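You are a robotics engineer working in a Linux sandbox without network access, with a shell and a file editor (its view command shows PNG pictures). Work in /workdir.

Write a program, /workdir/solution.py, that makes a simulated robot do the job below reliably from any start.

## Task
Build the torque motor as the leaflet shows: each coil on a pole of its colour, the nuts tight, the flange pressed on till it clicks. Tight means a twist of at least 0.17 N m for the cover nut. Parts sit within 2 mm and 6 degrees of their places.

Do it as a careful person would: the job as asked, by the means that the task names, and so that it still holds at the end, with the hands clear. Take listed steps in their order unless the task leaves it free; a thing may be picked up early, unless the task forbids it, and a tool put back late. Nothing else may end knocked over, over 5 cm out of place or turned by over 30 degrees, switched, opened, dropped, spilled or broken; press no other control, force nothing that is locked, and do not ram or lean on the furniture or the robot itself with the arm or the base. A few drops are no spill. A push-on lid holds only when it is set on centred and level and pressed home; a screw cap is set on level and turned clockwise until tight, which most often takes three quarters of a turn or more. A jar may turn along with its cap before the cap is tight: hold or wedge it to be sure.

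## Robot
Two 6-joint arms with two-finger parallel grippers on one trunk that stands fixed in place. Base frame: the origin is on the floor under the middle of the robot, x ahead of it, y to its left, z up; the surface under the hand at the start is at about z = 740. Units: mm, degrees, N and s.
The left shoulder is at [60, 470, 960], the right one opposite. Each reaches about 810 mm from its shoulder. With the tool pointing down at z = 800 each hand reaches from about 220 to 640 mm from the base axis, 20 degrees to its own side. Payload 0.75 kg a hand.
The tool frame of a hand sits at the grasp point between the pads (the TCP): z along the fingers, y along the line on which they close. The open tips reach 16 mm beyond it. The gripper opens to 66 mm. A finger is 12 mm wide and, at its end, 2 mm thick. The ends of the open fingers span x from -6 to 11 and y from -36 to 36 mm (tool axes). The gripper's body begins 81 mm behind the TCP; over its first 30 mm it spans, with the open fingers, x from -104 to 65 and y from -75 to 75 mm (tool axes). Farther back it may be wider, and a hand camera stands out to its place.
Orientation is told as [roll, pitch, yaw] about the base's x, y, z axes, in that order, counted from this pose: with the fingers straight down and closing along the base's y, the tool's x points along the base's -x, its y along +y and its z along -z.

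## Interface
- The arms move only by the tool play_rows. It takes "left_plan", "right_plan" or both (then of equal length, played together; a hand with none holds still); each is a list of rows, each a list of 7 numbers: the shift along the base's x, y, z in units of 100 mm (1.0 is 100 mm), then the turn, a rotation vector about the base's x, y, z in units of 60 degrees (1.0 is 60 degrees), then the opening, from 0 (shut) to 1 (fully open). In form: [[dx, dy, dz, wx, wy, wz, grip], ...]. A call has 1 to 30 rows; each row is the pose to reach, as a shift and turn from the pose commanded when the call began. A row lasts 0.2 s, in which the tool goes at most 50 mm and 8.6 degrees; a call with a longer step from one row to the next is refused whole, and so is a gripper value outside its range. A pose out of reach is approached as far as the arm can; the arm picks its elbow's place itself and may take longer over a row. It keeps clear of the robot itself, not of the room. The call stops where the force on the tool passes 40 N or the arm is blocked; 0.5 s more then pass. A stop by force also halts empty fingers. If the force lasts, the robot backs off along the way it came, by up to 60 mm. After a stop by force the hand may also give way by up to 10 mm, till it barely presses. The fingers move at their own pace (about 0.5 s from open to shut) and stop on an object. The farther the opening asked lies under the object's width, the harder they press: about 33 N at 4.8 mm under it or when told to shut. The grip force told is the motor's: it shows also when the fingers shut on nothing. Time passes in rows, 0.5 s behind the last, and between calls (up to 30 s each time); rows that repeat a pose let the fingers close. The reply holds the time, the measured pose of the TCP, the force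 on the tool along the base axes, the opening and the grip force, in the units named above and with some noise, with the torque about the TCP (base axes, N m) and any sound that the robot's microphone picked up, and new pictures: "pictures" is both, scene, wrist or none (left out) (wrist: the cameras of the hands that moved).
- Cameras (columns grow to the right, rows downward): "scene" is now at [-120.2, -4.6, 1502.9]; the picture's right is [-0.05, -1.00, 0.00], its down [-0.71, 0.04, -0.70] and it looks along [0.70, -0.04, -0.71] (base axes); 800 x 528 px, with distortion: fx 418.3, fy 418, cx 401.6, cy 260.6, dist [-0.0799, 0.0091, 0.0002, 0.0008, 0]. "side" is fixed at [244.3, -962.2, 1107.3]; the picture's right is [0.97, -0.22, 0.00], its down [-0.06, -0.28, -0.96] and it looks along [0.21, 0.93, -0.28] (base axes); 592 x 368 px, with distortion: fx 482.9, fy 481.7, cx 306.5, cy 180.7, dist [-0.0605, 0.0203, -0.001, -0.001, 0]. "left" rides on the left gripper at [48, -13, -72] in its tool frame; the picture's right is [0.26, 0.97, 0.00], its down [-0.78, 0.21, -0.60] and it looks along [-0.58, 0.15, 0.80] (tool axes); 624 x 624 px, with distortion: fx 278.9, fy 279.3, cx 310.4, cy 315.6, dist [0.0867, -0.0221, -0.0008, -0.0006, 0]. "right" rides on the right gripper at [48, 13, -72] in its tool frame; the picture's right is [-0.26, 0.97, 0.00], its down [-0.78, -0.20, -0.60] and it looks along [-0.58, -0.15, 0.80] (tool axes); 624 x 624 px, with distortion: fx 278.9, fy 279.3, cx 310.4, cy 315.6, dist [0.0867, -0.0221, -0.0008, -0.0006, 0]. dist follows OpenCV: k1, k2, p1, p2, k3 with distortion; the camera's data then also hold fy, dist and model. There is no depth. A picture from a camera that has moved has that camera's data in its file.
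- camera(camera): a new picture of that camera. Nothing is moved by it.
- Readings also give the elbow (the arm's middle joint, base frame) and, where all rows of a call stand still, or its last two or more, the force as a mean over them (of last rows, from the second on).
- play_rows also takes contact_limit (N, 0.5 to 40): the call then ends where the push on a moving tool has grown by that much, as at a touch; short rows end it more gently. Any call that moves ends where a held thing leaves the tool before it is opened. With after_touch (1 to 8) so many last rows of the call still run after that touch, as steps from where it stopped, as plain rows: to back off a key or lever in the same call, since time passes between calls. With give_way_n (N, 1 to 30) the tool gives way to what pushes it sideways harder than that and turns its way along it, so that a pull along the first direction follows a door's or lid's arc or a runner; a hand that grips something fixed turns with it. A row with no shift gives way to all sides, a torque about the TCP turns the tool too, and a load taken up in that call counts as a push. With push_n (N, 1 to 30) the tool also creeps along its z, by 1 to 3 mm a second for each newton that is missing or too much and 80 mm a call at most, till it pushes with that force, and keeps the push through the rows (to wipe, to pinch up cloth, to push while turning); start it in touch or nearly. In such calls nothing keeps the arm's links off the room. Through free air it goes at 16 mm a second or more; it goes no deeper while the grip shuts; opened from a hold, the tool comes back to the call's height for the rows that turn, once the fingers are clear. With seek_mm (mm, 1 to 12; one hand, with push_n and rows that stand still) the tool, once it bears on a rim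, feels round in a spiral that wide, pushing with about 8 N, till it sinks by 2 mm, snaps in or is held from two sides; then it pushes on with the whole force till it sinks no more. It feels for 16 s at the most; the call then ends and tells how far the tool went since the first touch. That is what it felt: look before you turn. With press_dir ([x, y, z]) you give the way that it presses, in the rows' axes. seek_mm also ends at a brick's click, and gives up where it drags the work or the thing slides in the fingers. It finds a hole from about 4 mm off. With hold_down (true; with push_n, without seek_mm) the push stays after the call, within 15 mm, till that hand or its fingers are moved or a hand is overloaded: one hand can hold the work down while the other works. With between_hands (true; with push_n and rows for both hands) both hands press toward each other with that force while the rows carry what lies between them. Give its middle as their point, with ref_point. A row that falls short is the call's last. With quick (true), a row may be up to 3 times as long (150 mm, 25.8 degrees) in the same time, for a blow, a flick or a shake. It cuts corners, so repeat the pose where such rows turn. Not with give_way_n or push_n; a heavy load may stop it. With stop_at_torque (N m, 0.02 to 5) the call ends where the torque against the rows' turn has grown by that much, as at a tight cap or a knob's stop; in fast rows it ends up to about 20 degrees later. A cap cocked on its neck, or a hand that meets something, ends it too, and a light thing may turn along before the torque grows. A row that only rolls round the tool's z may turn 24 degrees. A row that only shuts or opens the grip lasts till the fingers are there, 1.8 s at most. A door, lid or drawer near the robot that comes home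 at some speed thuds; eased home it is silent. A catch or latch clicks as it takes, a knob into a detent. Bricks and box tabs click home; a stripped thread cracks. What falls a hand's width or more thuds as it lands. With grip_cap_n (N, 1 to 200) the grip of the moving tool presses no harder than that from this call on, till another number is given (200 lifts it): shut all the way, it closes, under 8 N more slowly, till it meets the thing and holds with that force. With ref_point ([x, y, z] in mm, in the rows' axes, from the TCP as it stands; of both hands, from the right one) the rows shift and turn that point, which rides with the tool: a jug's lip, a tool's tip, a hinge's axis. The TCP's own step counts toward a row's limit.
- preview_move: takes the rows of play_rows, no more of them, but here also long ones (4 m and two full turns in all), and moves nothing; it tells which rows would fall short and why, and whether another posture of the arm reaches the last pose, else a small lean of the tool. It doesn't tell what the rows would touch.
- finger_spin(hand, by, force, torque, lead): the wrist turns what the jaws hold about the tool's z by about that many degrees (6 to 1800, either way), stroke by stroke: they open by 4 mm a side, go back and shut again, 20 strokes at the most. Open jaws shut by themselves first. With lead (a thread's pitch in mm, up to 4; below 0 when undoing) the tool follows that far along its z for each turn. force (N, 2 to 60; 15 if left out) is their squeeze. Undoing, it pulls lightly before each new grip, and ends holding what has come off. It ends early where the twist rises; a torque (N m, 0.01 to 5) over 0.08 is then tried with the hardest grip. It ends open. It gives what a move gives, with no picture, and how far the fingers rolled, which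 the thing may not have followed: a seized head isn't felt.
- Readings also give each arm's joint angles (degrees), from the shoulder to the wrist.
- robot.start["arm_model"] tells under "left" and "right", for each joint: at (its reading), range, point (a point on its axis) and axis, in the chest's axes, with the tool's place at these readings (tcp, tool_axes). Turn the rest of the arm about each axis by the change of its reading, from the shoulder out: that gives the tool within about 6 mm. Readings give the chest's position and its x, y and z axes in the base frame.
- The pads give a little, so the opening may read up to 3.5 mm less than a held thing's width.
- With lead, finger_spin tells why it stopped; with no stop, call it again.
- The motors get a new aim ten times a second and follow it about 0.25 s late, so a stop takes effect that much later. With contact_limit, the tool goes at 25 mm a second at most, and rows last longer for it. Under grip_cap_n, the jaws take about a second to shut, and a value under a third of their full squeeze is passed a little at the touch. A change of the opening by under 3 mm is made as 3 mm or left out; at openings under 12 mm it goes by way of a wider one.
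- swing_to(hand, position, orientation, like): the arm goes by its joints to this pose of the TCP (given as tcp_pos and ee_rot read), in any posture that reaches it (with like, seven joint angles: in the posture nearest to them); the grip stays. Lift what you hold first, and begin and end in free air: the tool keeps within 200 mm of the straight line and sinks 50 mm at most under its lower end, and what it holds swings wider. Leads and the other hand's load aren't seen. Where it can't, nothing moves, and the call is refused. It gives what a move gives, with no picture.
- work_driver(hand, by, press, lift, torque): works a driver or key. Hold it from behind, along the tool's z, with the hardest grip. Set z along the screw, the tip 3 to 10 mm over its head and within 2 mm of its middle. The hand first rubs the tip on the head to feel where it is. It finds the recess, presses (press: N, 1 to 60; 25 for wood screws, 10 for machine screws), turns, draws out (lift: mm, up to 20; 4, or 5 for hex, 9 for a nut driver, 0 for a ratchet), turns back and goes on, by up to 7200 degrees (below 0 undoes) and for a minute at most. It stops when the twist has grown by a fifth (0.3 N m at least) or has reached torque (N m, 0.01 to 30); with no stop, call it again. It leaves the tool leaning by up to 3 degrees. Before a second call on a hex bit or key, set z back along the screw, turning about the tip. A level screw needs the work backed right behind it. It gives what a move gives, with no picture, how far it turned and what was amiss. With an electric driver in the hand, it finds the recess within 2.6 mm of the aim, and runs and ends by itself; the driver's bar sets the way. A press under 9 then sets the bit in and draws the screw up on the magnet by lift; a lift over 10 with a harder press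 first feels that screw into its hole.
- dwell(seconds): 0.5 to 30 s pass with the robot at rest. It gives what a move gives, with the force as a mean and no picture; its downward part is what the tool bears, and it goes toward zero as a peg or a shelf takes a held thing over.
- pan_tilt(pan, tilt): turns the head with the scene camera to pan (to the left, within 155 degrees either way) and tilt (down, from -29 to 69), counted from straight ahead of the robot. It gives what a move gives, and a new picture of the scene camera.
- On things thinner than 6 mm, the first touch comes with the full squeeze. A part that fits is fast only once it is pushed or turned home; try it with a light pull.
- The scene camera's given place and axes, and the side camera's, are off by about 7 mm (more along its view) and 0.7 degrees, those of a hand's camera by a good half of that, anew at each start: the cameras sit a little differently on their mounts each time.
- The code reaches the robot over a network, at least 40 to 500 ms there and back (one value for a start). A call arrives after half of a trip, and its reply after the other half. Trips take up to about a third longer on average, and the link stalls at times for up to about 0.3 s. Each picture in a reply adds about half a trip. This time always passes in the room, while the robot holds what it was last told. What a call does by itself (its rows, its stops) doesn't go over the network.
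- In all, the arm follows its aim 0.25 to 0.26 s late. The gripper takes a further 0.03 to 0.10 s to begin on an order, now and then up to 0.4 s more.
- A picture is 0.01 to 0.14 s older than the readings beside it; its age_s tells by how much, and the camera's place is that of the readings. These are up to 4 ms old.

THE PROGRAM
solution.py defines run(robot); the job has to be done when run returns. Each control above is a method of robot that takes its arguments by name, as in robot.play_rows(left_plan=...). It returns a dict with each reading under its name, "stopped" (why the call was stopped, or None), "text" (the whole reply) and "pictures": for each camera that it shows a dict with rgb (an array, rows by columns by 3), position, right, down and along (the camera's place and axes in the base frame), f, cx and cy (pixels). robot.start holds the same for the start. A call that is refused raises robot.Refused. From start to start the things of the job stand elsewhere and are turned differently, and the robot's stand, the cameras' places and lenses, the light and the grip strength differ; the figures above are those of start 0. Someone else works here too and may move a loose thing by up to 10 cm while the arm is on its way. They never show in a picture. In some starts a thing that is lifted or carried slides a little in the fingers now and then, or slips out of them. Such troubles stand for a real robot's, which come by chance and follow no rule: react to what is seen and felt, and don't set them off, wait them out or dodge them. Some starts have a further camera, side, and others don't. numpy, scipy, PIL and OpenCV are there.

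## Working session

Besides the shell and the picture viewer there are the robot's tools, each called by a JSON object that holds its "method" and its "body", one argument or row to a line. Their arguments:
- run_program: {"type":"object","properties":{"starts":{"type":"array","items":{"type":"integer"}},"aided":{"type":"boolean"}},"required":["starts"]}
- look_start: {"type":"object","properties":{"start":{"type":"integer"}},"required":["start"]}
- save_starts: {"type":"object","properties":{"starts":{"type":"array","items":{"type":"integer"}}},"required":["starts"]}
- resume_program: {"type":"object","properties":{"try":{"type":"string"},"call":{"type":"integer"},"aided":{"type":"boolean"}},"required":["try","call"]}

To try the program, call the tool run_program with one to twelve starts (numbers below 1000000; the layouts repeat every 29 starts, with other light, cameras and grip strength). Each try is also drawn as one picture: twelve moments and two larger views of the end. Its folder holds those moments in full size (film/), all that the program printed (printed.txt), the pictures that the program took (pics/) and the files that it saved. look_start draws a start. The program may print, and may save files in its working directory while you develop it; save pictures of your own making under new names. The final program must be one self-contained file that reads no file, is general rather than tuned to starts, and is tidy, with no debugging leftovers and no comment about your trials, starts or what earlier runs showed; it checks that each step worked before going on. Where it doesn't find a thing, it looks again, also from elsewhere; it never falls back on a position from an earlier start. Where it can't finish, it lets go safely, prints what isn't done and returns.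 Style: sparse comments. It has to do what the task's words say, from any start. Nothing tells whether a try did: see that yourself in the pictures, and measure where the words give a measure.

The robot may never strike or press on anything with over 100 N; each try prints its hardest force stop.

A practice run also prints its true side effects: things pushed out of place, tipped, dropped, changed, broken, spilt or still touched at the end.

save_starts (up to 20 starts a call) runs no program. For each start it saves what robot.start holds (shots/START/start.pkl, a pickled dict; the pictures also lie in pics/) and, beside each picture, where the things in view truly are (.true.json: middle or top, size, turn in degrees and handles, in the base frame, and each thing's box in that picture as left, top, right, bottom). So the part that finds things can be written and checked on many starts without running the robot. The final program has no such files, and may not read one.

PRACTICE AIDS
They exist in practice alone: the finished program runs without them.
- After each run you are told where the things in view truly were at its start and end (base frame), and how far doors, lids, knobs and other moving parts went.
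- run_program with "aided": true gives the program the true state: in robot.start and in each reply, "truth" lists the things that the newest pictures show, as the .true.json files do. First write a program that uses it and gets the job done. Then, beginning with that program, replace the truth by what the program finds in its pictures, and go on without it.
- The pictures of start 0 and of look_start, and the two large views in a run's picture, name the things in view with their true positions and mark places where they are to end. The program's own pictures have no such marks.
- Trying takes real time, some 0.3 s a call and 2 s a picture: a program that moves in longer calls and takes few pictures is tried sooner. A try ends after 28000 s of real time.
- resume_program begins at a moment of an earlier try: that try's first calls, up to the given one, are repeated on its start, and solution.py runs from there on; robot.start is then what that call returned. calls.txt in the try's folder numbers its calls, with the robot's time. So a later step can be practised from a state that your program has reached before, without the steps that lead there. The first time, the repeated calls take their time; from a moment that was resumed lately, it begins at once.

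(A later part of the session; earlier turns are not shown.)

{"method": "run_program", "body": {
  "starts": [102,103,104,105,106,107,108,109,110,111,112,113]
}}

```text
start 102: the program ran to its end; ended at 1634 s after 792 calls; force stops 0; side effects: motor nut on the floor; picture: runs/032_start102/film.png
truly, at the start (base frame, mm): motor stator middle [585.0, -50.0, 776.0], turned -159.0 degrees; red coil middle [311.0, 43.0, 752.0], turned 44.0 degrees; yellow coil middle [373.0, 151.0, 752.0], turned -52.0 degrees; blue coil middle [579.0, 100.0, 752.0], turned 32.0 degrees; red coil middle [439.0, -11.0, 752.0], turned 87.0 degrees; yellow coil middle [368.0, -75.0, 752.0], turned 51.0 degrees; blue coil middle [676.0, 212.0, 752.0], turned 27.0 degrees; ball bearing middle [371.0, 236.0, 745.0], turned -157.0 degrees; magnet rotor middle [410.0, -265.0, 761.0], turned -99.0 degrees; motor cover middle [598.0, -284.0, 750.0], turned -175.0 degrees; output flange middle [447.0, 168.0, 747.0], turned -34.0 degrees; cover nut middle [634.0, 119.0, 749.0], turned 11.0 degrees; cover nut middle [350.0, -149.0, 749.0], turned 139.0 degrees; cover nut middle [303.0, -200.0, 749.0], turned 36.0 degrees
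truly, at the end (base frame, mm): motor stator middle [585.0, -49.0, 776.0], turned -156.0 degrees; red coil middle [627.0, -30.0, 768.0], turned -24.0 degrees; yellow coil middle [590.0, -3.0, 768.0], turned 0.0 degrees; blue coil middle [548.0, -22.0, 768.0], turned 45.0 degrees; red coil middle [543.0, -67.0, 768.0], turned 110.0 degrees; yellow coil middle [580.0, -94.0, 768.0], turned -4.0 degrees; blue coil middle [622.0, -76.0, 768.0], turned -10.0 degrees; ball bearing middle [585.0, -49.0, 789.0], turned 152.0 degrees; magnet rotor middle [585.0, -48.0, 805.0], turned -156.0 degrees; motor cover middle [586.0, -49.0, 806.0], turned -156.0 degrees; output flange middle [447.0, 168.0, 747.0], turned -34.0 degrees; cover nut middle [626.0, 8.0, 810.0], turned 10.0 degrees; cover nut middle [482.0, -1297.0, 9.0], turned 11.0 degrees; cover nut middle [614.0, -113.0, 810.0], turned 75.0 degrees; green plug middle [480.0, -568.0, 747.0], turned 1.0 degrees; yellow plug middle [380.0, -668.0, 747.0], turned 1.0 degrees
Starting the step again: stopped in row 1 (right hand): the held thing left the tool; the commanded pose is now the measured one
Starting the step again: stopped in row 6 (right hand): the held thing left the tool; the commanded pose is now the measured one
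Starting the step again: no way was found to stand the cover nut up
Starting the step again: no way was found to stand the cover nut up
Starting the step again: no way was found to stand the cover nut up
Starting the step again: no way was found to stand the cover nut up
Starting the step again: no way was found to stand the cover nut up
Gave up because no way was found to stand the cover nut up. Not done: cover nut, output flange

start 103: the program ran to its end; ended at 1535 s after 683 calls; force stops 0; side effects: none; picture: runs/032_start103/film.png
truly, at the start (base frame, mm): motor stator middle [433.0, -58.0, 776.0], turned 79.0 degrees; red coil middle [599.0, 287.0, 752.0], turned -97.0 degrees; yellow coil middle [455.0, 338.0, 752.0], turned 165.0 degrees; blue coil middle [449.0, 75.0, 752.0], turned -73.0 degrees; red coil middle [581.0, -62.0, 752.0], turned -160.0 degrees; yellow coil middle [514.0, 181.0, 752.0], turned -156.0 degrees; blue coil middle [552.0, 125.0, 752.0], turned 154.0 degrees; ball bearing middle [595.0, 19.0, 745.0], turned -146.0 degrees; magnet rotor middle [363.0, -302.0, 761.0], turned -91.0 degrees; motor cover middle [597.0, -393.0, 750.0], turned 118.0 degrees; output flange middle [388.0, 259.0, 747.0], turned -179.0 degrees; cover nut middle [615.0, 174.0, 749.0], turned -108.0 degrees; cover nut middle [291.0, -197.0, 749.0], turned 8.0 degrees; cover nut middle [436.0, 172.0, 749.0], turned -11.0 degrees; leaflet middle [762.0, -4.0, 873.0], turned -87.0 degrees; green plug middle [430.0, -568.0, 747.0], turned 1.0 degrees
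truly, at the end (base frame, mm): motor stator middle [431.0, -58.0, 776.0], turned 80.0 degrees; red coil middle [439.0, -13.0, 768.0], turned -125.0 degrees; yellow coil middle [466.0, -88.0, 768.0], turned 106.0 degrees; blue coil middle [475.0, -43.0, 768.0], turned -81.0 degrees; red coil middle [423.0, -104.0, 768.0], turned 170.0 degrees; yellow coil middle [396.0, -29.0, 768.0], turned 145.0 degrees; blue coil middle [388.0, -74.0, 768.0], turned 135.0 degrees; ball bearing middle [431.0, -59.0, 789.0], turned -166.0 degrees; magnet rotor middle [431.0, -58.0, 805.0], turned -70.0 degrees; motor cover middle [431.0, -59.0, 806.0], turned -160.0 degrees; output flange middle [431.0, -58.0, 828.0], turned 110.0 degrees; cover nut middle [455.0, -124.0, 810.0], turned 148.0 degrees; cover nut middle [476.0, -5.0, 810.0], turned 44.0 degrees; cover nut middle [362.0, -46.0, 810.0], turned 108.0 degrees; green plug middle [430.0, -568.0, 747.0], turned 1.0 degrees; orange plug middle [480.0, -598.0, 747.0], turned 1.0 degrees

start 104: the program ran to its end; ended at 1272 s after 697 calls; force stops 0; side effects: none; picture: runs/032_start104/film.png
truly, at the start (base frame, mm): motor stator middle [462.0, -144.0, 776.0], turned -94.0 degrees; red coil middle [334.0, -227.0, 752.0], turned -150.0 degrees; yellow coil middle [587.0, 204.0, 752.0], turned -148.0 degrees; blue coil middle [317.0, 61.0, 752.0], turned 59.0 degrees; red coil middle [509.0, 51.0, 752.0], turned 80.0 degrees; yellow coil middle [393.0, 149.0, 752.0], turned 107.0 degrees; blue coil middle [550.0, -8.0, 752.0], turned 135.0 degrees; ball bearing middle [418.0, 24.0, 745.0], turned -8.0 degrees; magnet rotor middle [325.0, -409.0, 761.0], turned -4.0 degrees; motor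 cover middle [538.0, -390.0, 750.0], turned -98.0 degrees; output flange middle [598.0, -150.0, 747.0], turned -78.0 degrees; cover nut middle [616.0, -26.0, 749.0], turned -75.0 degrees; cover nut middle [313.0, 123.0, 749.0], turned 88.0 degrees; cover nut middle [294.0, -160.0, 749.0], turned -44.0 degrees
truly, at the end (base frame, mm): motor stator middle [462.0, -145.0, 776.0], turned -94.0 degrees; red coil middle [459.0, -191.0, 768.0], turned -150.0 degrees; yellow coil middle [424.0, -119.0, 768.0], turned -156.0 degrees; blue coil middle [420.0, -165.0, 768.0], turned 60.0 degrees; red coil middle [464.0, -99.0, 768.0], turned 1.0 degrees; yellow coil middle [500.0, -171.0, 768.0], turned 48.0 degrees; blue coil middle [503.0, -125.0, 768.0], turned 95.0 degrees; ball bearing middle [462.0, -145.0, 789.0], turned -16.0 degrees; magnet rotor middle [461.0, -145.0, 805.0], turned 26.0 degrees; motor cover middle [461.0, -145.0, 806.0], turned -94.0 degrees; output flange middle [461.0, -145.0, 828.0], turned -59.0 degrees; cover nut middle [423.0, -203.0, 810.0], turned -62.0 degrees; cover nut middle [431.0, -82.0, 810.0], turned -94.0 degrees; cover nut middle [531.0, -149.0, 810.0], turned -83.0 degrees; green plug middle [430.0, -668.0, 747.0], turned 1.0 degrees; orange plug middle [480.0, -698.0, 747.0], turned 1.0 degrees

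start 105: the program ran to its end; ended at 1244 s after 647 calls; force stops 0; side effects: none; picture: runs/032_start105/film.png
truly, at the start (base frame, mm): motor stator middle [512.0, 134.0, 776.0], turned 176.0 degrees; red coil middle [340.0, 443.0, 752.0], turned -120.0 degrees; yellow coil middle [623.0, 364.0, 752.0], turned -147.0 degrees; blue coil middle [380.0, 166.0, 752.0], turned 72.0 degrees; red coil middle [511.0, 346.0, 752.0], turned 69.0 degrees; yellow coil middle [373.0, 350.0, 752.0], turned 130.0 degrees; blue coil middle [343.0, 223.0, 752.0], turned 168.0 degrees; ball bearing middle [313.0, 283.0, 745.0], turned -22.0 degrees; magnet rotor middle [336.0, -109.0, 761.0], turned 158.0 degrees; motor cover middle [521.0, -148.0, 750.0], turned -85.0 degrees; output flange middle [613.0, 272.0, 747.0], turned 81.0 degrees; cover nut middle [347.0, 70.0, 749.0], turned 151.0 degrees; cover nut middle [289.0, 170.0, 749.0], turned -32.0 degrees; cover nut middle [483.0, 283.0, 749.0], turned 73.0 degrees
truly, at the end (base frame, mm): motor stator middle [510.0, 136.0, 776.0], turned 176.0 degrees; red coil middle [556.0, 133.0, 768.0], turned -19.0 degrees; yellow coil middle [485.0, 97.0, 768.0], turned -126.0 degrees; blue coil middle [531.0, 95.0, 768.0], turned 2.0 degrees; red coil middle [464.0, 138.0, 768.0], turned 70.0 degrees; yellow coil middle [535.0, 174.0, 768.0], turned 121.0 degrees; blue coil middle [490.0, 177.0, 768.0], turned 178.0 degrees; ball bearing middle [510.0, 136.0, 789.0], turned -20.0 degrees; magnet rotor middle [511.0, 136.0, 805.0], turned -172.0 degrees; motor cover middle [510.0, 136.0, 806.0], turned -63.0 degrees; output flange middle [511.0, 136.0, 828.0], turned 88.0 degrees; cover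 nut middle [506.0, 66.0, 810.0], turned 130.0 degrees; cover nut middle [452.0, 174.0, 810.0], turned 178.0 degrees; cover nut middle [573.0, 167.0, 810.0], turned 42.0 degrees; green plug middle [430.0, -468.0, 747.0], turned 1.0 degrees; yellow plug middle [330.0, -568.0, 747.0], turned 1.0 degrees

start 106: the program ran to its end; ended at 1487 s after 706 calls; force stops 0; side effects: none; picture: runs/032_start106/film.png
truly, at the start (base frame, mm): motor stator middle [474.0, -159.0, 776.0], turned 97.0 degrees; red coil middle [577.0, 33.0, 752.0], turned -144.0 degrees; yellow coil middle [427.0, 30.0, 752.0], turned -31.0 degrees; blue coil middle [330.0, 215.0, 752.0], turned 22.0 degrees; red coil middle [591.0, -27.0, 752.0], turned -149.0 degrees; yellow coil middle [605.0, -171.0, 752.0], turned -61.0 degrees; blue coil middle [416.0, 147.0, 752.0], turned -81.0 degrees; ball bearing middle [617.0, 175.0, 745.0], turned -80.0 degrees; magnet rotor middle [362.0, -406.0, 761.0], turned -176.0 degrees; motor cover middle [537.0, -362.0, 750.0], turned -100.0 degrees; output flange middle [493.0, 201.0, 747.0], turned -129.0 degrees; cover nut middle [353.0, 7.0, 749.0], turned 15.0 degrees; cover nut middle [362.0, 65.0, 749.0], turned -58.0 degrees; cover nut middle [500.0, 6.0, 749.0], turned 0.0 degrees; leaflet middle [751.0, -176.0, 873.0], turned -88.0 degrees
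truly, at the end (base frame, mm): motor stator middle [471.0, -159.0, 776.0], turned 99.0 degrees; red coil middle [464.0, -114.0, 768.0], turned -173.0 degrees; yellow coil middle [514.0, -176.0, 768.0], turned -9.0 degrees; blue coil middle [507.0, -131.0, 768.0], turned -37.0 degrees; red coil middle [478.0, -205.0, 768.0], turned 103.0 degrees; yellow coil middle [428.0, -143.0, 768.0], turned -49.0 degrees; blue coil middle [435.0, -188.0, 768.0], turned -149.0 degrees; ball bearing middle [471.0, -159.0, 789.0], turned -129.0 degrees; magnet rotor middle [471.0, -159.0, 805.0], turned -145.0 degrees; motor cover middle [472.0, -159.0, 806.0], turned -21.0 degrees; output flange middle [471.0, -159.0, 828.0], turned -119.0 degrees; cover nut middle [497.0, -94.0, 810.0], turned -84.0 degrees; cover nut middle [402.0, -170.0, 810.0], turned -99.0 degrees; cover nut middle [515.0, -214.0, 810.0], turned -44.0 degrees; green plug middle [430.0, -668.0, 747.0], turned 1.0 degrees; orange plug middle [480.0, -698.0, 747.0], turned 1.0 degrees

start 107: the program ran to its end; ended at 1482 s after 657 calls; force stops 0; side effects: none; picture: runs/032_start107/film.png
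truly, at the start (base frame, mm): motor stator middle [486.0, 24.0, 776.0], turned -85.0 degrees; red coil middle [308.0, 69.0, 752.0], turned 19.0 degrees; yellow coil middle [509.0, 205.0, 752.0], turned -70.0 degrees; blue coil middle [292.0, 390.0, 752.0], turned 110.0 degrees; red coil middle [316.0, -3.0, 752.0], turned -86.0 degrees; yellow coil middle [613.0, 71.0, 752.0], turned -121.0 degrees; blue coil middle [583.0, 196.0, 752.0], turned -9.0 degrees; ball bearing middle [435.0, 222.0, 745.0], turned 163.0 degrees; magnet rotor middle [347.0, -252.0, 761.0], turned -35.0 degrees; motor cover middle [557.0, -191.0, 750.0], turned 86.0 degrees; output flange middle [531.0, 351.0, 747.0], turned -88.0 degrees; cover nut middle [345.0, 391.0, 749.0], turned 152.0 degrees; cover nut middle [343.0, -126.0, 749.0], turned 179.0 degrees; cover nut middle [354.0, -66.0, 749.0], turned -11.0 degrees
truly, at the end (base frame, mm): motor stator middle [486.0, 25.0, 776.0], turned -85.0 degrees; red coil middle [490.0, -21.0, 768.0], turned 0.0 degrees; yellow coil middle [444.0, 44.0, 768.0], turned -90.0 degrees; blue coil middle [523.0, 51.0, 768.0], turned -9.0 degrees; red coil middle [482.0, 70.0, 768.0], turned -65.0 degrees; yellow coil middle [528.0, 5.0, 768.0], turned -110.0 degrees; blue coil middle [448.0, -2.0, 768.0], turned -28.0 degrees; ball bearing middle [486.0, 25.0, 789.0], turned -176.0 degrees; magnet rotor middle [486.0, 25.0, 805.0], turned 26.0 degrees; motor cover middle [486.0, 25.0, 806.0], turned 155.0 degrees; output flange middle [486.0, 25.0, 828.0], turned -148.0 degrees; cover nut middle [445.0, 82.0, 810.0], turned 18.0 degrees; cover nut middle [456.0, -39.0, 810.0], turned 144.0 degrees; cover nut middle [555.0, 31.0, 810.0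], turned 6.0 degrees; green plug middle [430.0, -518.0, 747.0], turned 1.0 degrees; yellow plug middle [330.0, -618.0, 747.0], turned 1.0 degrees
Starting the step again: the nut is not between the fingers
Starting the step again: the nut is not between the fingers

start 108: the program ran to its end; ended at 1413 s after 695 calls; force stops 0; side effects: none; picture: runs/032_start108/film.png
truly, at the start (base frame, mm): motor stator middle [535.0, 63.0, 776.0], turned -90.0 degrees; red coil middle [625.0, 208.0, 752.0], turned 40.0 degrees; yellow coil middle [540.0, 300.0, 752.0], turned 140.0 degrees; blue coil middle [387.0, 137.0, 752.0], turned -59.0 degrees; red coil middle [661.0, 143.0, 752.0], turned 72.0 degrees; yellow coil middle [452.0, 229.0, 752.0], turned 79.0 degrees; blue coil middle [647.0, 368.0, 752.0], turned -136.0 degrees; ball bearing middle [370.0, 440.0, 745.0], turned 32.0 degrees; magnet rotor middle [382.0, -227.0, 761.0], turned -34.0 degrees; motor cover middle [588.0, -164.0, 750.0], turned 18.0 degrees; output flange middle [548.0, 396.0, 747.0], turned 42.0 degrees; cover nut middle [376.0, -22.0, 749.0], turned 168.0 degrees; cover nut middle [414.0, 279.0, 749.0], turned 79.0 degrees; cover nut middle [349.0, 296.0, 749.0], turned 168.0 degrees
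truly, at the end (base frame, mm): motor stator middle [535.0, 63.0, 776.0], turned -89.0 degrees; red coil middle [535.0, 109.0, 768.0], turned 20.0 degrees; yellow coil middle [495.0, 86.0, 768.0], turned 100.0 degrees; blue coil middle [575.0, 87.0, 768.0], turned -119.0 degrees; red coil middle [536.0, 17.0, 768.0], turned 23.0 degrees; yellow coil middle [575.0, 41.0, 768.0], turned 129.0 degrees; blue coil middle [496.0, 40.0, 768.0], turned -165.0 degrees; ball bearing middle [535.0, 63.0, 789.0], turned -70.0 degrees; magnet rotor middle [536.0, 63.0, 805.0], turned 6.0 degrees; motor cover middle [536.0, 63.0, 806.0], turned 31.0 degrees; output flange middle [536.0, 63.0, 828.0], turned -28.0 degrees; cover nut middle [605.0, 64.0, 810.0], turned 121.0 degrees; cover nut middle [501.0, 2.0, 810.0], turned 85.0 degrees; cover nut middle [499.0, 123.0, 810.0], turned 117.0 degrees; yellow plug middle [380.0, -568.0, 747.0], turned 1.0 degrees; green plug middle [480.0, -468.0, 747.0], turned 1.0 degrees

start 109: the program ran to its end; ended at 1971 s after 1103 calls; force stops 0; side effects: none; picture: runs/032_start109/film.png
truly, at the start (base frame, mm): motor stator middle [615.0, -68.0, 776.0], turned 4.0 degrees; red coil middle [380.0, 356.0, 752.0], turned 70.0 degrees; yellow coil middle [350.0, 234.0, 752.0], turned 146.0 degrees; blue coil middle [478.0, 13.0, 752.0], turned 17.0 degrees; red coil middle [482.0, 300.0, 752.0], turned -179.0 degrees; yellow coil middle [400.0, 98.0, 752.0], turned 129.0 degrees; blue coil middle [633.0, 162.0, 752.0], turned -172.0 degrees; ball bearing middle [404.0, 183.0, 745.0], turned 179.0 degrees; magnet rotor middle [417.0, -208.0, 761.0], turned 179.0 degrees; motor cover middle [605.0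, -283.0, 750.0], turned 80.0 degrees; output flange middle [485.0, 135.0, 747.0], turned -91.0 degrees; cover nut middle [465.0, -52.0, 749.0], turned 154.0 degrees; cover nut middle [385.0, -59.0, 749.0], turned -86.0 degrees; cover nut middle [425.0, 26.0, 749.0], turned 92.0 degrees; green plug middle [480.0, -518.0, 747.0], turned 1.0 degrees
truly, at the end (base frame, mm): motor stator middle [614.0, -68.0, 776.0], turned 3.0 degrees; red coil middle [569.0, -71.0, 768.0], turned 59.0 degrees; yellow coil middle [635.0, -27.0, 768.0], turned 156.0 degrees; blue coil middle [640.0, -106.0, 768.0], turned -24.0 degrees; red coil middle [660.0, -65.0, 768.0], turned 140.0 degrees; yellow coil middle [594.0, -109.0, 768.0], turned 78.0 degrees; blue coil middle [589.0, -30.0, 768.0], turned 77.0 degrees; ball bearing middle [614.0, -68.0, 789.0], turned 122.0 degrees; magnet rotor middle [614.0, -68.0, 805.0], turned 145.0 degrees; motor cover middle [614.0, -69.0, 806.0], turned 123.0 degrees; output flange middle [614.0, -68.0, 828.0], turned -151.0 degrees; cover nut middle [556.0, -107.0, 810.0], turned 121.0 degrees; cover nut middle [610.0, 2.0, 810.0], turned -73.0 degrees; cover nut middle [677.0, -100.0, 810.0], turned 80.0 degrees; yellow plug middle [380.0, -618.0, 747.0], turned 1.0 degrees; green plug middle [480.0, -518.0, 747.0], turned 1.0 degrees
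Starting the step again: the motor cover did not go on

start 110: the program ran to its end; ended at 1275 s after 683 calls; force stops 0; side effects: none; picture: runs/032_start110/film.png
truly, at the start (base frame, mm): motor stator middle [462.0, -26.0, 776.0], turned -43.0 degrees; red coil middle [480.0, 345.0, 752.0], turned -140.0 degrees; yellow coil middle [557.0, 182.0, 752.0], turned 127.0 degrees; blue coil middle [621.0, 293.0, 752.0], turned -107.0 degrees; red coil middle [379.0, 133.0, 752.0], turned -84.0 degrees; yellow coil middle [655.0, 57.0, 752.0], turned 67.0 degrees; blue coil middle [313.0, 61.0, 752.0], turned -179.0 degrees; ball bearing middle [667.0, 237.0, 745.0], turned -99.0 degrees; magnet rotor middle [384.0, -308.0, 761.0], turned 8.0 degrees; motor cover middle [593.0, -333.0, 750.0], turned 62.0 degrees; output flange middle [387.0, 273.0, 747.0], turned 140.0 degrees; cover nut middle [648.0, -87.0, 749.0], turned -78.0 degrees; cover nut middle [352.0, -186.0, 749.0], turned 170.0 degrees; cover nut middle [476.0, 196.0, 749.0], turned 112.0 degrees; green plug middle [480.0, -568.0, 747.0], turned 1.0 degrees
truly, at the end (base frame, mm): motor stator middle [462.0, -26.0, 776.0], turned -43.0 degrees; red coil middle [496.0, -58.0, 768.0], turned 140.0 degrees; yellow coil middle [418.0, -40.0, 768.0], turned 108.0 degrees; blue coil middle [473.0, 18.0, 768.0], turned -127.0 degrees; red coil middle [429.0, 5.0, 768.0], turned -44.0 degrees; yellow coil middle [506.0, -13.0, 768.0], turned 118.0 degrees; blue coil middle [452.0, -71.0, 768.0], turned -132.0 degrees; ball bearing middle [462.0, -27.0, 789.0], turned -129.0 degrees; magnet rotor middle [462.0, -27.0, 805.0], turned 88.0 degrees; motor cover middle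 [462.0, -27.0, 806.0], turned 77.0 degrees; output flange middle [462.0, -27.0, 828.0], turned 180.0 degrees; cover nut middle [483.0, -93.0, 810.0], turned -60.0 degrees; cover nut middle [394.0, -11.0, 810.0], turned 145.0 degrees; cover nut middle [510.0, 25.0, 810.0], turned 49.0 degrees; green plug middle [480.0, -568.0, 747.0], turned 1.0 degrees; yellow plug middle [380.0, -668.0, 747.0], turned 1.0 degrees

start 111: the program ran to its end; ended at 1497 s after 688 calls; force stops 0; side effects: none; picture: runs/032_start111/film.png
truly, at the start (base frame, mm): motor stator middle [475.0, -200.0, 776.0], turned -89.0 degrees; red coil middle [578.0, -49.0, 752.0], turned 160.0 degrees; yellow coil middle [310.0, -56.0, 752.0], turned -42.0 degrees; blue coil middle [349.0, 47.0, 752.0], turned -9.0 degrees; red coil middle [594.0, 72.0, 752.0], turned 134.0 degrees; yellow coil middle [285.0, 7.0, 752.0], turned 90.0 degrees; blue coil middle [600.0, -151.0, 752.0], turned 39.0 degrees; ball bearing middle [611.0, 9.0, 745.0], turned -90.0 degrees; magnet rotor middle [366.0, -484.0, 761.0], turned 80.0 degrees; motor cover middle [539.0, -414.0, 750.0], turned -83.0 degrees; output flange middle [569.0, 160.0, 747.0], turned -57.0 degrees; cover nut middle [478.0, 44.0, 749.0], turned -94.0 degrees; cover nut middle [380.0, 145.0, 749.0], turned 19.0 degrees; cover nut middle [419.0, -49.0, 749.0], turned -62.0 degrees; leaflet middle [769.0, -190.0, 873.0], turned -90.0 degrees
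truly, at the end (base frame, mm): motor stator middle [474.0, -202.0, 776.0], turned -89.0 degrees; red coil middle [473.0, -156.0, 768.0], turned 110.0 degrees; yellow coil middle [434.0, -179.0, 768.0], turned 177.0 degrees; blue coil middle [514.0, -178.0, 768.0], turned -68.0 degrees; red coil middle [475.0, -248.0, 768.0], turned 135.0 degrees; yellow coil middle [514.0, -224.0, 768.0], turned 40.0 degrees; blue coil middle [435.0, -226.0, 768.0], turned 130.0 degrees; ball bearing middle [474.0, -202.0, 789.0], turned -99.0 degrees; magnet rotor middle [474.0, -202.0, 805.0], turned 111.0 degrees; motor cover middle [474.0, -202.0, 806.0], turned -89.0 degrees; output flange middle [474.0, -202.0, 828.0], turned -110.0 degrees; cover nut middle [440.0, -263.0, 810.0], turned 125.0 degrees; cover nut middle [544.0, -201.0, 810.0], turned -85.0 degrees; cover nut middle [438.0, -142.0, 810.0], turned -93.0 degrees; green plug middle [430.0, -718.0, 747.0], turned 1.0 degrees; small impeller middle [535.0, 690.0, 770.0], turned -90.0 degrees
Starting the step again: stopped in row 5 (right hand): the held thing left the tool; the commanded pose is now the measured one

start 112: the program ran to its end; ended at 1774 s after 706 calls; force stops 1, the hardest at 40 N; side effects: none; picture: runs/032_start112/film.png
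truly, at the start (base frame, mm): motor stator middle [571.0, -4.0, 776.0], turned -11.0 degrees; red coil middle [530.0, 389.0, 752.0], turned -49.0 degrees; yellow coil middle [408.0, 26.0, 752.0], turned -32.0 degrees; blue coil middle [383.0, 93.0, 752.0], turned -7.0 degrees; red coil middle [605.0, 146.0, 752.0], turned 106.0 degrees; yellow coil middle [516.0, 192.0, 752.0], turned 169.0 degrees; blue coil middle [457.0, 168.0, 752.0], turned 130.0 degrees; ball bearing middle [403.0, 348.0, 745.0], turned 10.0 degrees; magnet rotor middle [436.0, -265.0, 761.0], turned 41.0 degrees; motor cover middle [664.0, -253.0, 750.0], turned -63.0 degrees; output flange middle [621.0, 314.0, 747.0], turned -63.0 degrees; cover nut middle [392.0, 268.0, 749.0], turned 84.0 degrees; cover nut middle [395.0, 172.0, 749.0], turned 4.0 degrees; cover nut middle [383.0, -33.0, 749.0], turned -158.0 degrees
truly, at the end (base frame, mm): motor stator middle [571.0, -4.0, 776.0], turned -11.0 degrees; red coil middle [616.0, -14.0, 768.0], turned -109.0 degrees; yellow coil middle [540.0, -39.0, 768.0], turned -12.0 degrees; blue coil middle [585.0, -48.0, 768.0], turned -18.0 degrees; red coil middle [526.0, 5.0, 768.0], turned 76.0 degrees; yellow coil middle [601.0, 30.0, 768.0], turned -170.0 degrees; blue coil middle [556.0, 39.0, 768.0], turned -180.0 degrees; ball bearing middle [571.0, -5.0, 789.0], turned 38.0 degrees; magnet rotor middle [571.0, -5.0, 805.0], turned 91.0 degrees; motor cover middle [571.0, -5.0, 806.0], turned -12.0 degrees; output flange middle [571.0, -5.0, 828.0], turned -49.0 degrees; cover nut middle [504.0, -27.0, 810.0], turned -12.0 degrees; cover nut middle [585.0, 64.0, 810.0], turned -85.0 degrees; cover nut middle [623.0, -51.0, 810.0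], turned 127.0 degrees; yellow plug middle [430.0, -618.0, 747.0], turned 1.0 degrees; green plug middle [530.0, -518.0, 747.0], turned 1.0 degrees
Starting the step again: stopped in row 1 (left hand): the force on the tool passed its limit at 40 N (the readings are from after the stop); the commanded pose is now the measured one

start 113: the program ran to its end; ended at 1340 s after 684 calls; force stops 0; side effects: none; picture: runs/032_start113/film.png
truly, at the start (base frame, mm): motor stator middle [518.0, -167.0, 776.0], turned -92.0 degrees; red coil middle [538.0, 31.0, 752.0], turned -37.0 degrees; yellow coil middle [397.0, 123.0, 752.0], turned -67.0 degrees; blue coil middle [387.0, -41.0, 752.0], turned 121.0 degrees; red coil middle [445.0, -18.0, 752.0], turned 44.0 degrees; yellow coil middle [618.0, -28.0, 752.0], turned -45.0 degrees; blue coil middle [401.0, 240.0, 752.0], turned 135.0 degrees; ball bearing middle [482.0, 184.0, 745.0], turned 108.0 degrees; magnet rotor middle [395.0, -382.0, 761.0], turned -75.0 degrees; motor cover middle [684.0, -483.0, 750.0], turned -175.0 degrees; output flange middle [658.0, 239.0, 747.0], turned 62.0 degrees; cover nut middle [563.0, -23.0, 749.0], turned 171.0 degrees; cover nut middle [446.0, 55.0, 749.0], turned -177.0 degrees; cover nut middle [348.0, -170.0, 749.0], turned -121.0 degrees
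truly, at the end (base frame, mm): motor stator middle [517.0, -168.0, 776.0], turned -92.0 degrees; red coil middle [518.0, -122.0, 768.0], turned -96.0 degrees; yellow coil middle [556.0, -192.0, 768.0], turned -67.0 degrees; blue coil middle [476.0, -190.0, 768.0], turned 121.0 degrees; red coil middle [515.0, -214.0, 768.0], turned 24.0 degrees; yellow coil middle [478.0, -144.0, 768.0], turned 6.0 degrees; blue coil middle [557.0, -146.0, 768.0], turned 55.0 degrees; ball bearing middle [517.0, -168.0, 789.0], turned 48.0 degrees; magnet rotor middle [517.0, -168.0, 805.0], turned -54.0 degrees; motor cover middle [517.0, -168.0, 806.0], turned -92.0 degrees; output flange middle [517.0, -168.0, 828.0], turned 3.0 degrees; cover nut middle [479.0, -227.0, 810.0], turned 129.0 degrees; cover nut middle [484.0, -106.0, 810.0], turned 79.0 degrees; cover nut middle [587.0, -170.0, 810.0], turned -113.0 degrees; green plug middle [480.0, -668.0, 747.0], turned 1.0 degrees; orange plug middle [530.0, -698.0, 747.0], turned 1.0 degrees
```

```bash
cd /workdir; cp solution.py dev/final_032.py; ls runs/032_start102/pics/*.png | xargs -n1 basename | tr '\n' ' '; grep -v play_rows runs/032_start102/calls.txt | tr '\n' ';'; ls runs/032_start102/film
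```

```text
000_left.png 000_right.png 000_scene.png 000_side.png 003_left.png 007_right.png 009_scene.png 011_right.png 014_right.png 018_right.png 020_right.png 023_right.png 027_left.png 030_left.png 032_left.png 035_left.png 037_left.png 040_left.png 044_right.png 047_right.png 049_right.png 053_right.png 056_right.png 063_right.png 066_right.png 077_right.png 079_right.png 082_right.png 089_right.png 092_right.png 106_right.png 109_right.png 111_right.png 118_right.png 121_right.png 137_right.png 141_left.png 143_left.png 150_left.png 153_left.png 175_left.png 178_left.png 180_left.png 188_left.png 190_left.png 202_left.png 204_left.png 207_left.png 214_left.png 224_right.png 227_right.png 234_right.png 236_right.png 253_right.png 257_left.png 259_left.png 266_left.png 276_right.png 279_right.png 292_left.png 296_right.png 298_right.png 300_right.png 303_right.png 305_right.png 307_right.png 309_right.png 319_right.png 321_right.png 337_right.png 339_right.png 342_right.png 348_right.png 350_right.png 377_right.png 379_right.png 382_right.png 388_right.png 390_right.png 413_right.png 416_left.png 418_left.png 426_left.png 428_left.png 433_left.png 437_left.png 439_left.png 443_left.png 454_left.png 463_left.png 472_left.png 479_left.png 487_left.png 494_left.png 502_left.png 510_left.png 517_left.png 525_left.png 532_left.png 541_left.png 550_left.png 557_left.png 564_left.png 572_left.png 580_left.png 587_left.png 599_left.png 604_left.png 606_left.png 610_right.png 612_right.png 626_right.png 628_right.png 630_right.png 632_right.png 634_right.png 636_right.png 638_right.png 640_right.png 648_right.png 656_right.png 658_right.png 660_right.png 662_right.png 664_right.png 670_right.png 672_right.png 680_right.png 685_right.png 687_right.png 691_right.png 699_right.png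 708_right.png 717_right.png 724_right.png 736_right.png 743_right.png 751_right.png 761_right.png 769_right.png 773_left.png 775_left.png 777_left.png 779_left.png 781_left.png 783_left.png 787_right.png 792_right.png 794_right.png 796_right.png 798_right.png 800_right.png 805_right.png 807_right.png 809_right.png 811_right.png 813_right.png 818_right.png 821_right.png 823_right.png 825_right.png 827_right.png 832_right.png 834_right.png 836_right.png 838_right.png 840_right.png 845_right.png 847_right.png 849_right.png 851_right.png 853_right.png 1 1.5 s swing_to;4 7.3 s swing_to;7 13.3 s pan_tilt;244 440.8 s swing_to;249 451.2 s swing_to;537 1023.8 s swing_to;540 1028.6 s swing_to;544 1035.0 s swing_to;551 1048.3 s swing_to;563 1070.4 s swing_to;696 1416.5 s swing_to;700 1422.6 s swing_to;703 1427.5 s swing_to;708 1437.0 s swing_to;00_0s.png
01_45s.png
02_96s.png
03_155s.png
04_247s.png
05_389s.png
06_601s.png
07_740s.png
08_914s.png
09_1130s.png
10_1393s.png
11_1634s.png
```

View /workdir/runs/032_start102/film.png

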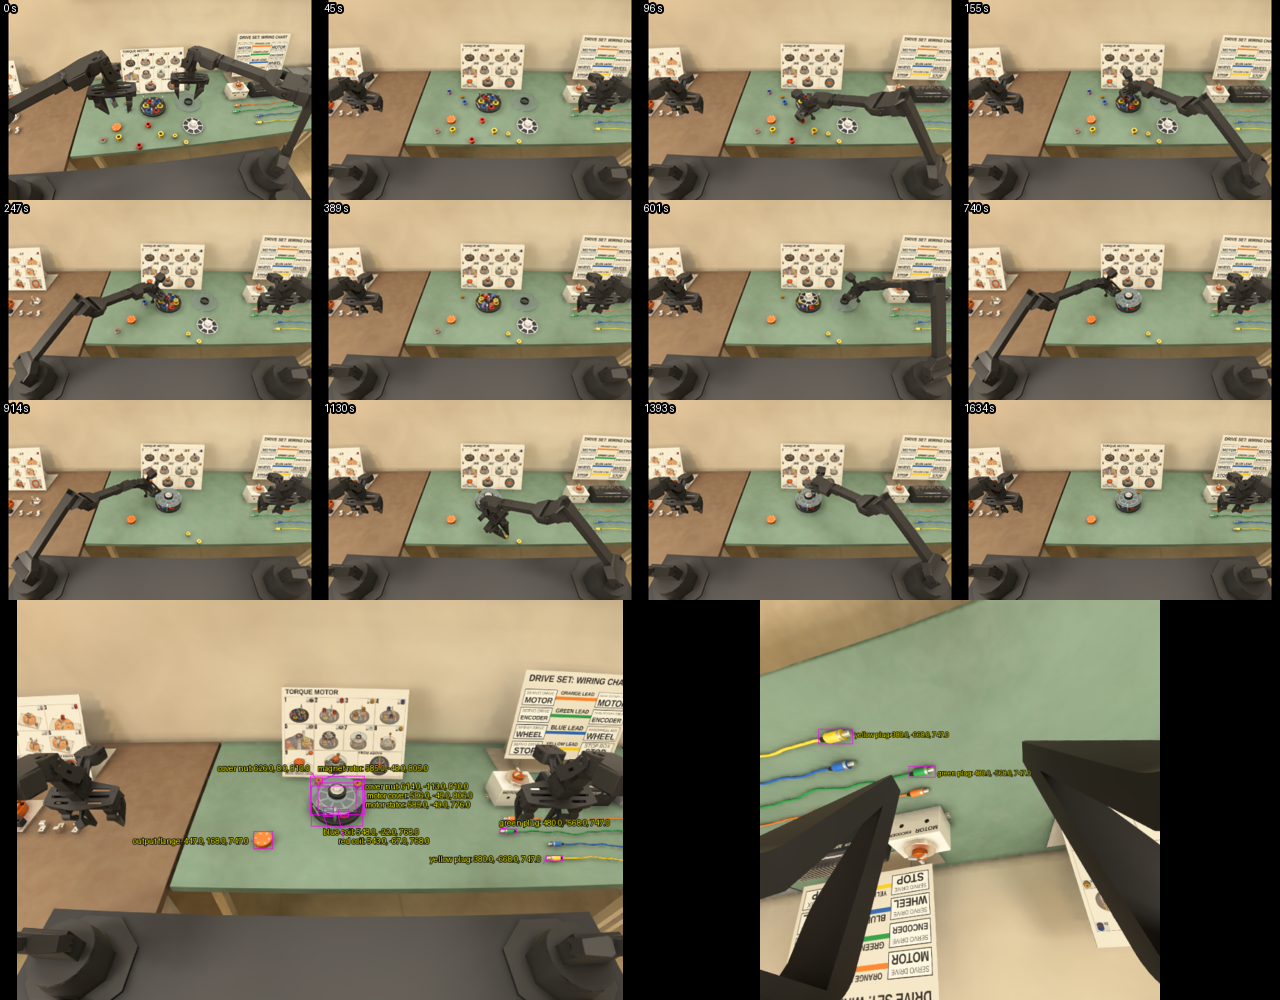

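```bash
cd /workdir && cat > /tmp/mont.py <<'EOF'
import sys,cv2,glob,numpy as np
run=sys.argv[1]; tiles=[]
for n in sys.argv[2:]:
    f=glob.glob(f'/workdir/runs/{run}/pics/{int(n):03d}_*.png')[0]; t=cv2.resize(cv2.imread(f),(400,400),interpolation=cv2.INTER_AREA); cv2.putText(t,n,(4,22),0,.8,(255,0,255),2); tiles.append(t)
while len(tiles)%4: tiles.append(tiles[0]*0)
cv2.imwrite('/tmp/m.png',np.vstack([np.hstack(tiles[i:i+4]) for i in range(0,len(tiles),4)]))
EOF
python /tmp/mont.py 032_start102 610 612 626 628 640 648 656 658 660 662 664 670 672 680 787 794; sed -n '565,625p' runs/032_start102/calls.txt | tr '\n' ';'
```

```text
565 1072.6 s play_rows;566 1074.4 s play_rows;567 1077.8 s play_rows;568 1078.8 s play_rows;569 1082.4 s play_rows;570 1083.4 s play_rows;571 1087.6 s play_rows;572 1088.7 s play_rows;573 1094.8 s play_rows;574 1095.9 s play_rows;575 1099.7 s play_rows;576 1100.7 s play_rows;577 1104.0 s play_rows;578 1105.0 s play_rows;579 1109.1 s play_rows;580 1110.1 s play_rows;581 1116.9 s play_rows;582 1118.0 s play_rows;583 1119.6 s play_rows;584 1121.0 s play_rows;585 1122.2 s play_rows;586 1123.6 s play_rows;587 1130.4 s play_rows;588 1131.8 s play_rows;589 1132.8 s play_rows;590 1134.2 s play_rows;591 1135.2 s play_rows;592 1136.2 s play_rows;593 1137.2 s play_rows;594 1138.3 s play_rows;595 1139.9 s play_rows;596 1144.3 s play_rows;597 1145.3 s play_rows;598 1147.8 s play_rows;599 1148.7 s play_rows;600 1152.4 s play_rows;601 1153.4 s play_rows;602 1157.4 s play_rows;603 1158.3 s play_rows;604 1164.4 s play_rows;605 1165.4 s play_rows;606 1167.2 s play_rows;607 1168.6 s play_rows;608 1169.8 s play_rows;609 1171.2 s play_rows;610 1176.6 s play_rows;611 1177.6 s play_rows;612 1179.0 s play_rows;613 1180.0 s play_rows;614 1181.4 s play_rows;615 1182.4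 s play_rows;616 1183.5 s play_rows;617 1184.5 s play_rows;618 1185.7 s play_rows;619 1186.8 s play_rows;620 1187.8 s play_rows;621 1188.7 s play_rows;622 1189.9 s play_rows;623 1191.1 s play_rows;624 1192.7 s play_rows;625 1193.7 s play_rows;
```

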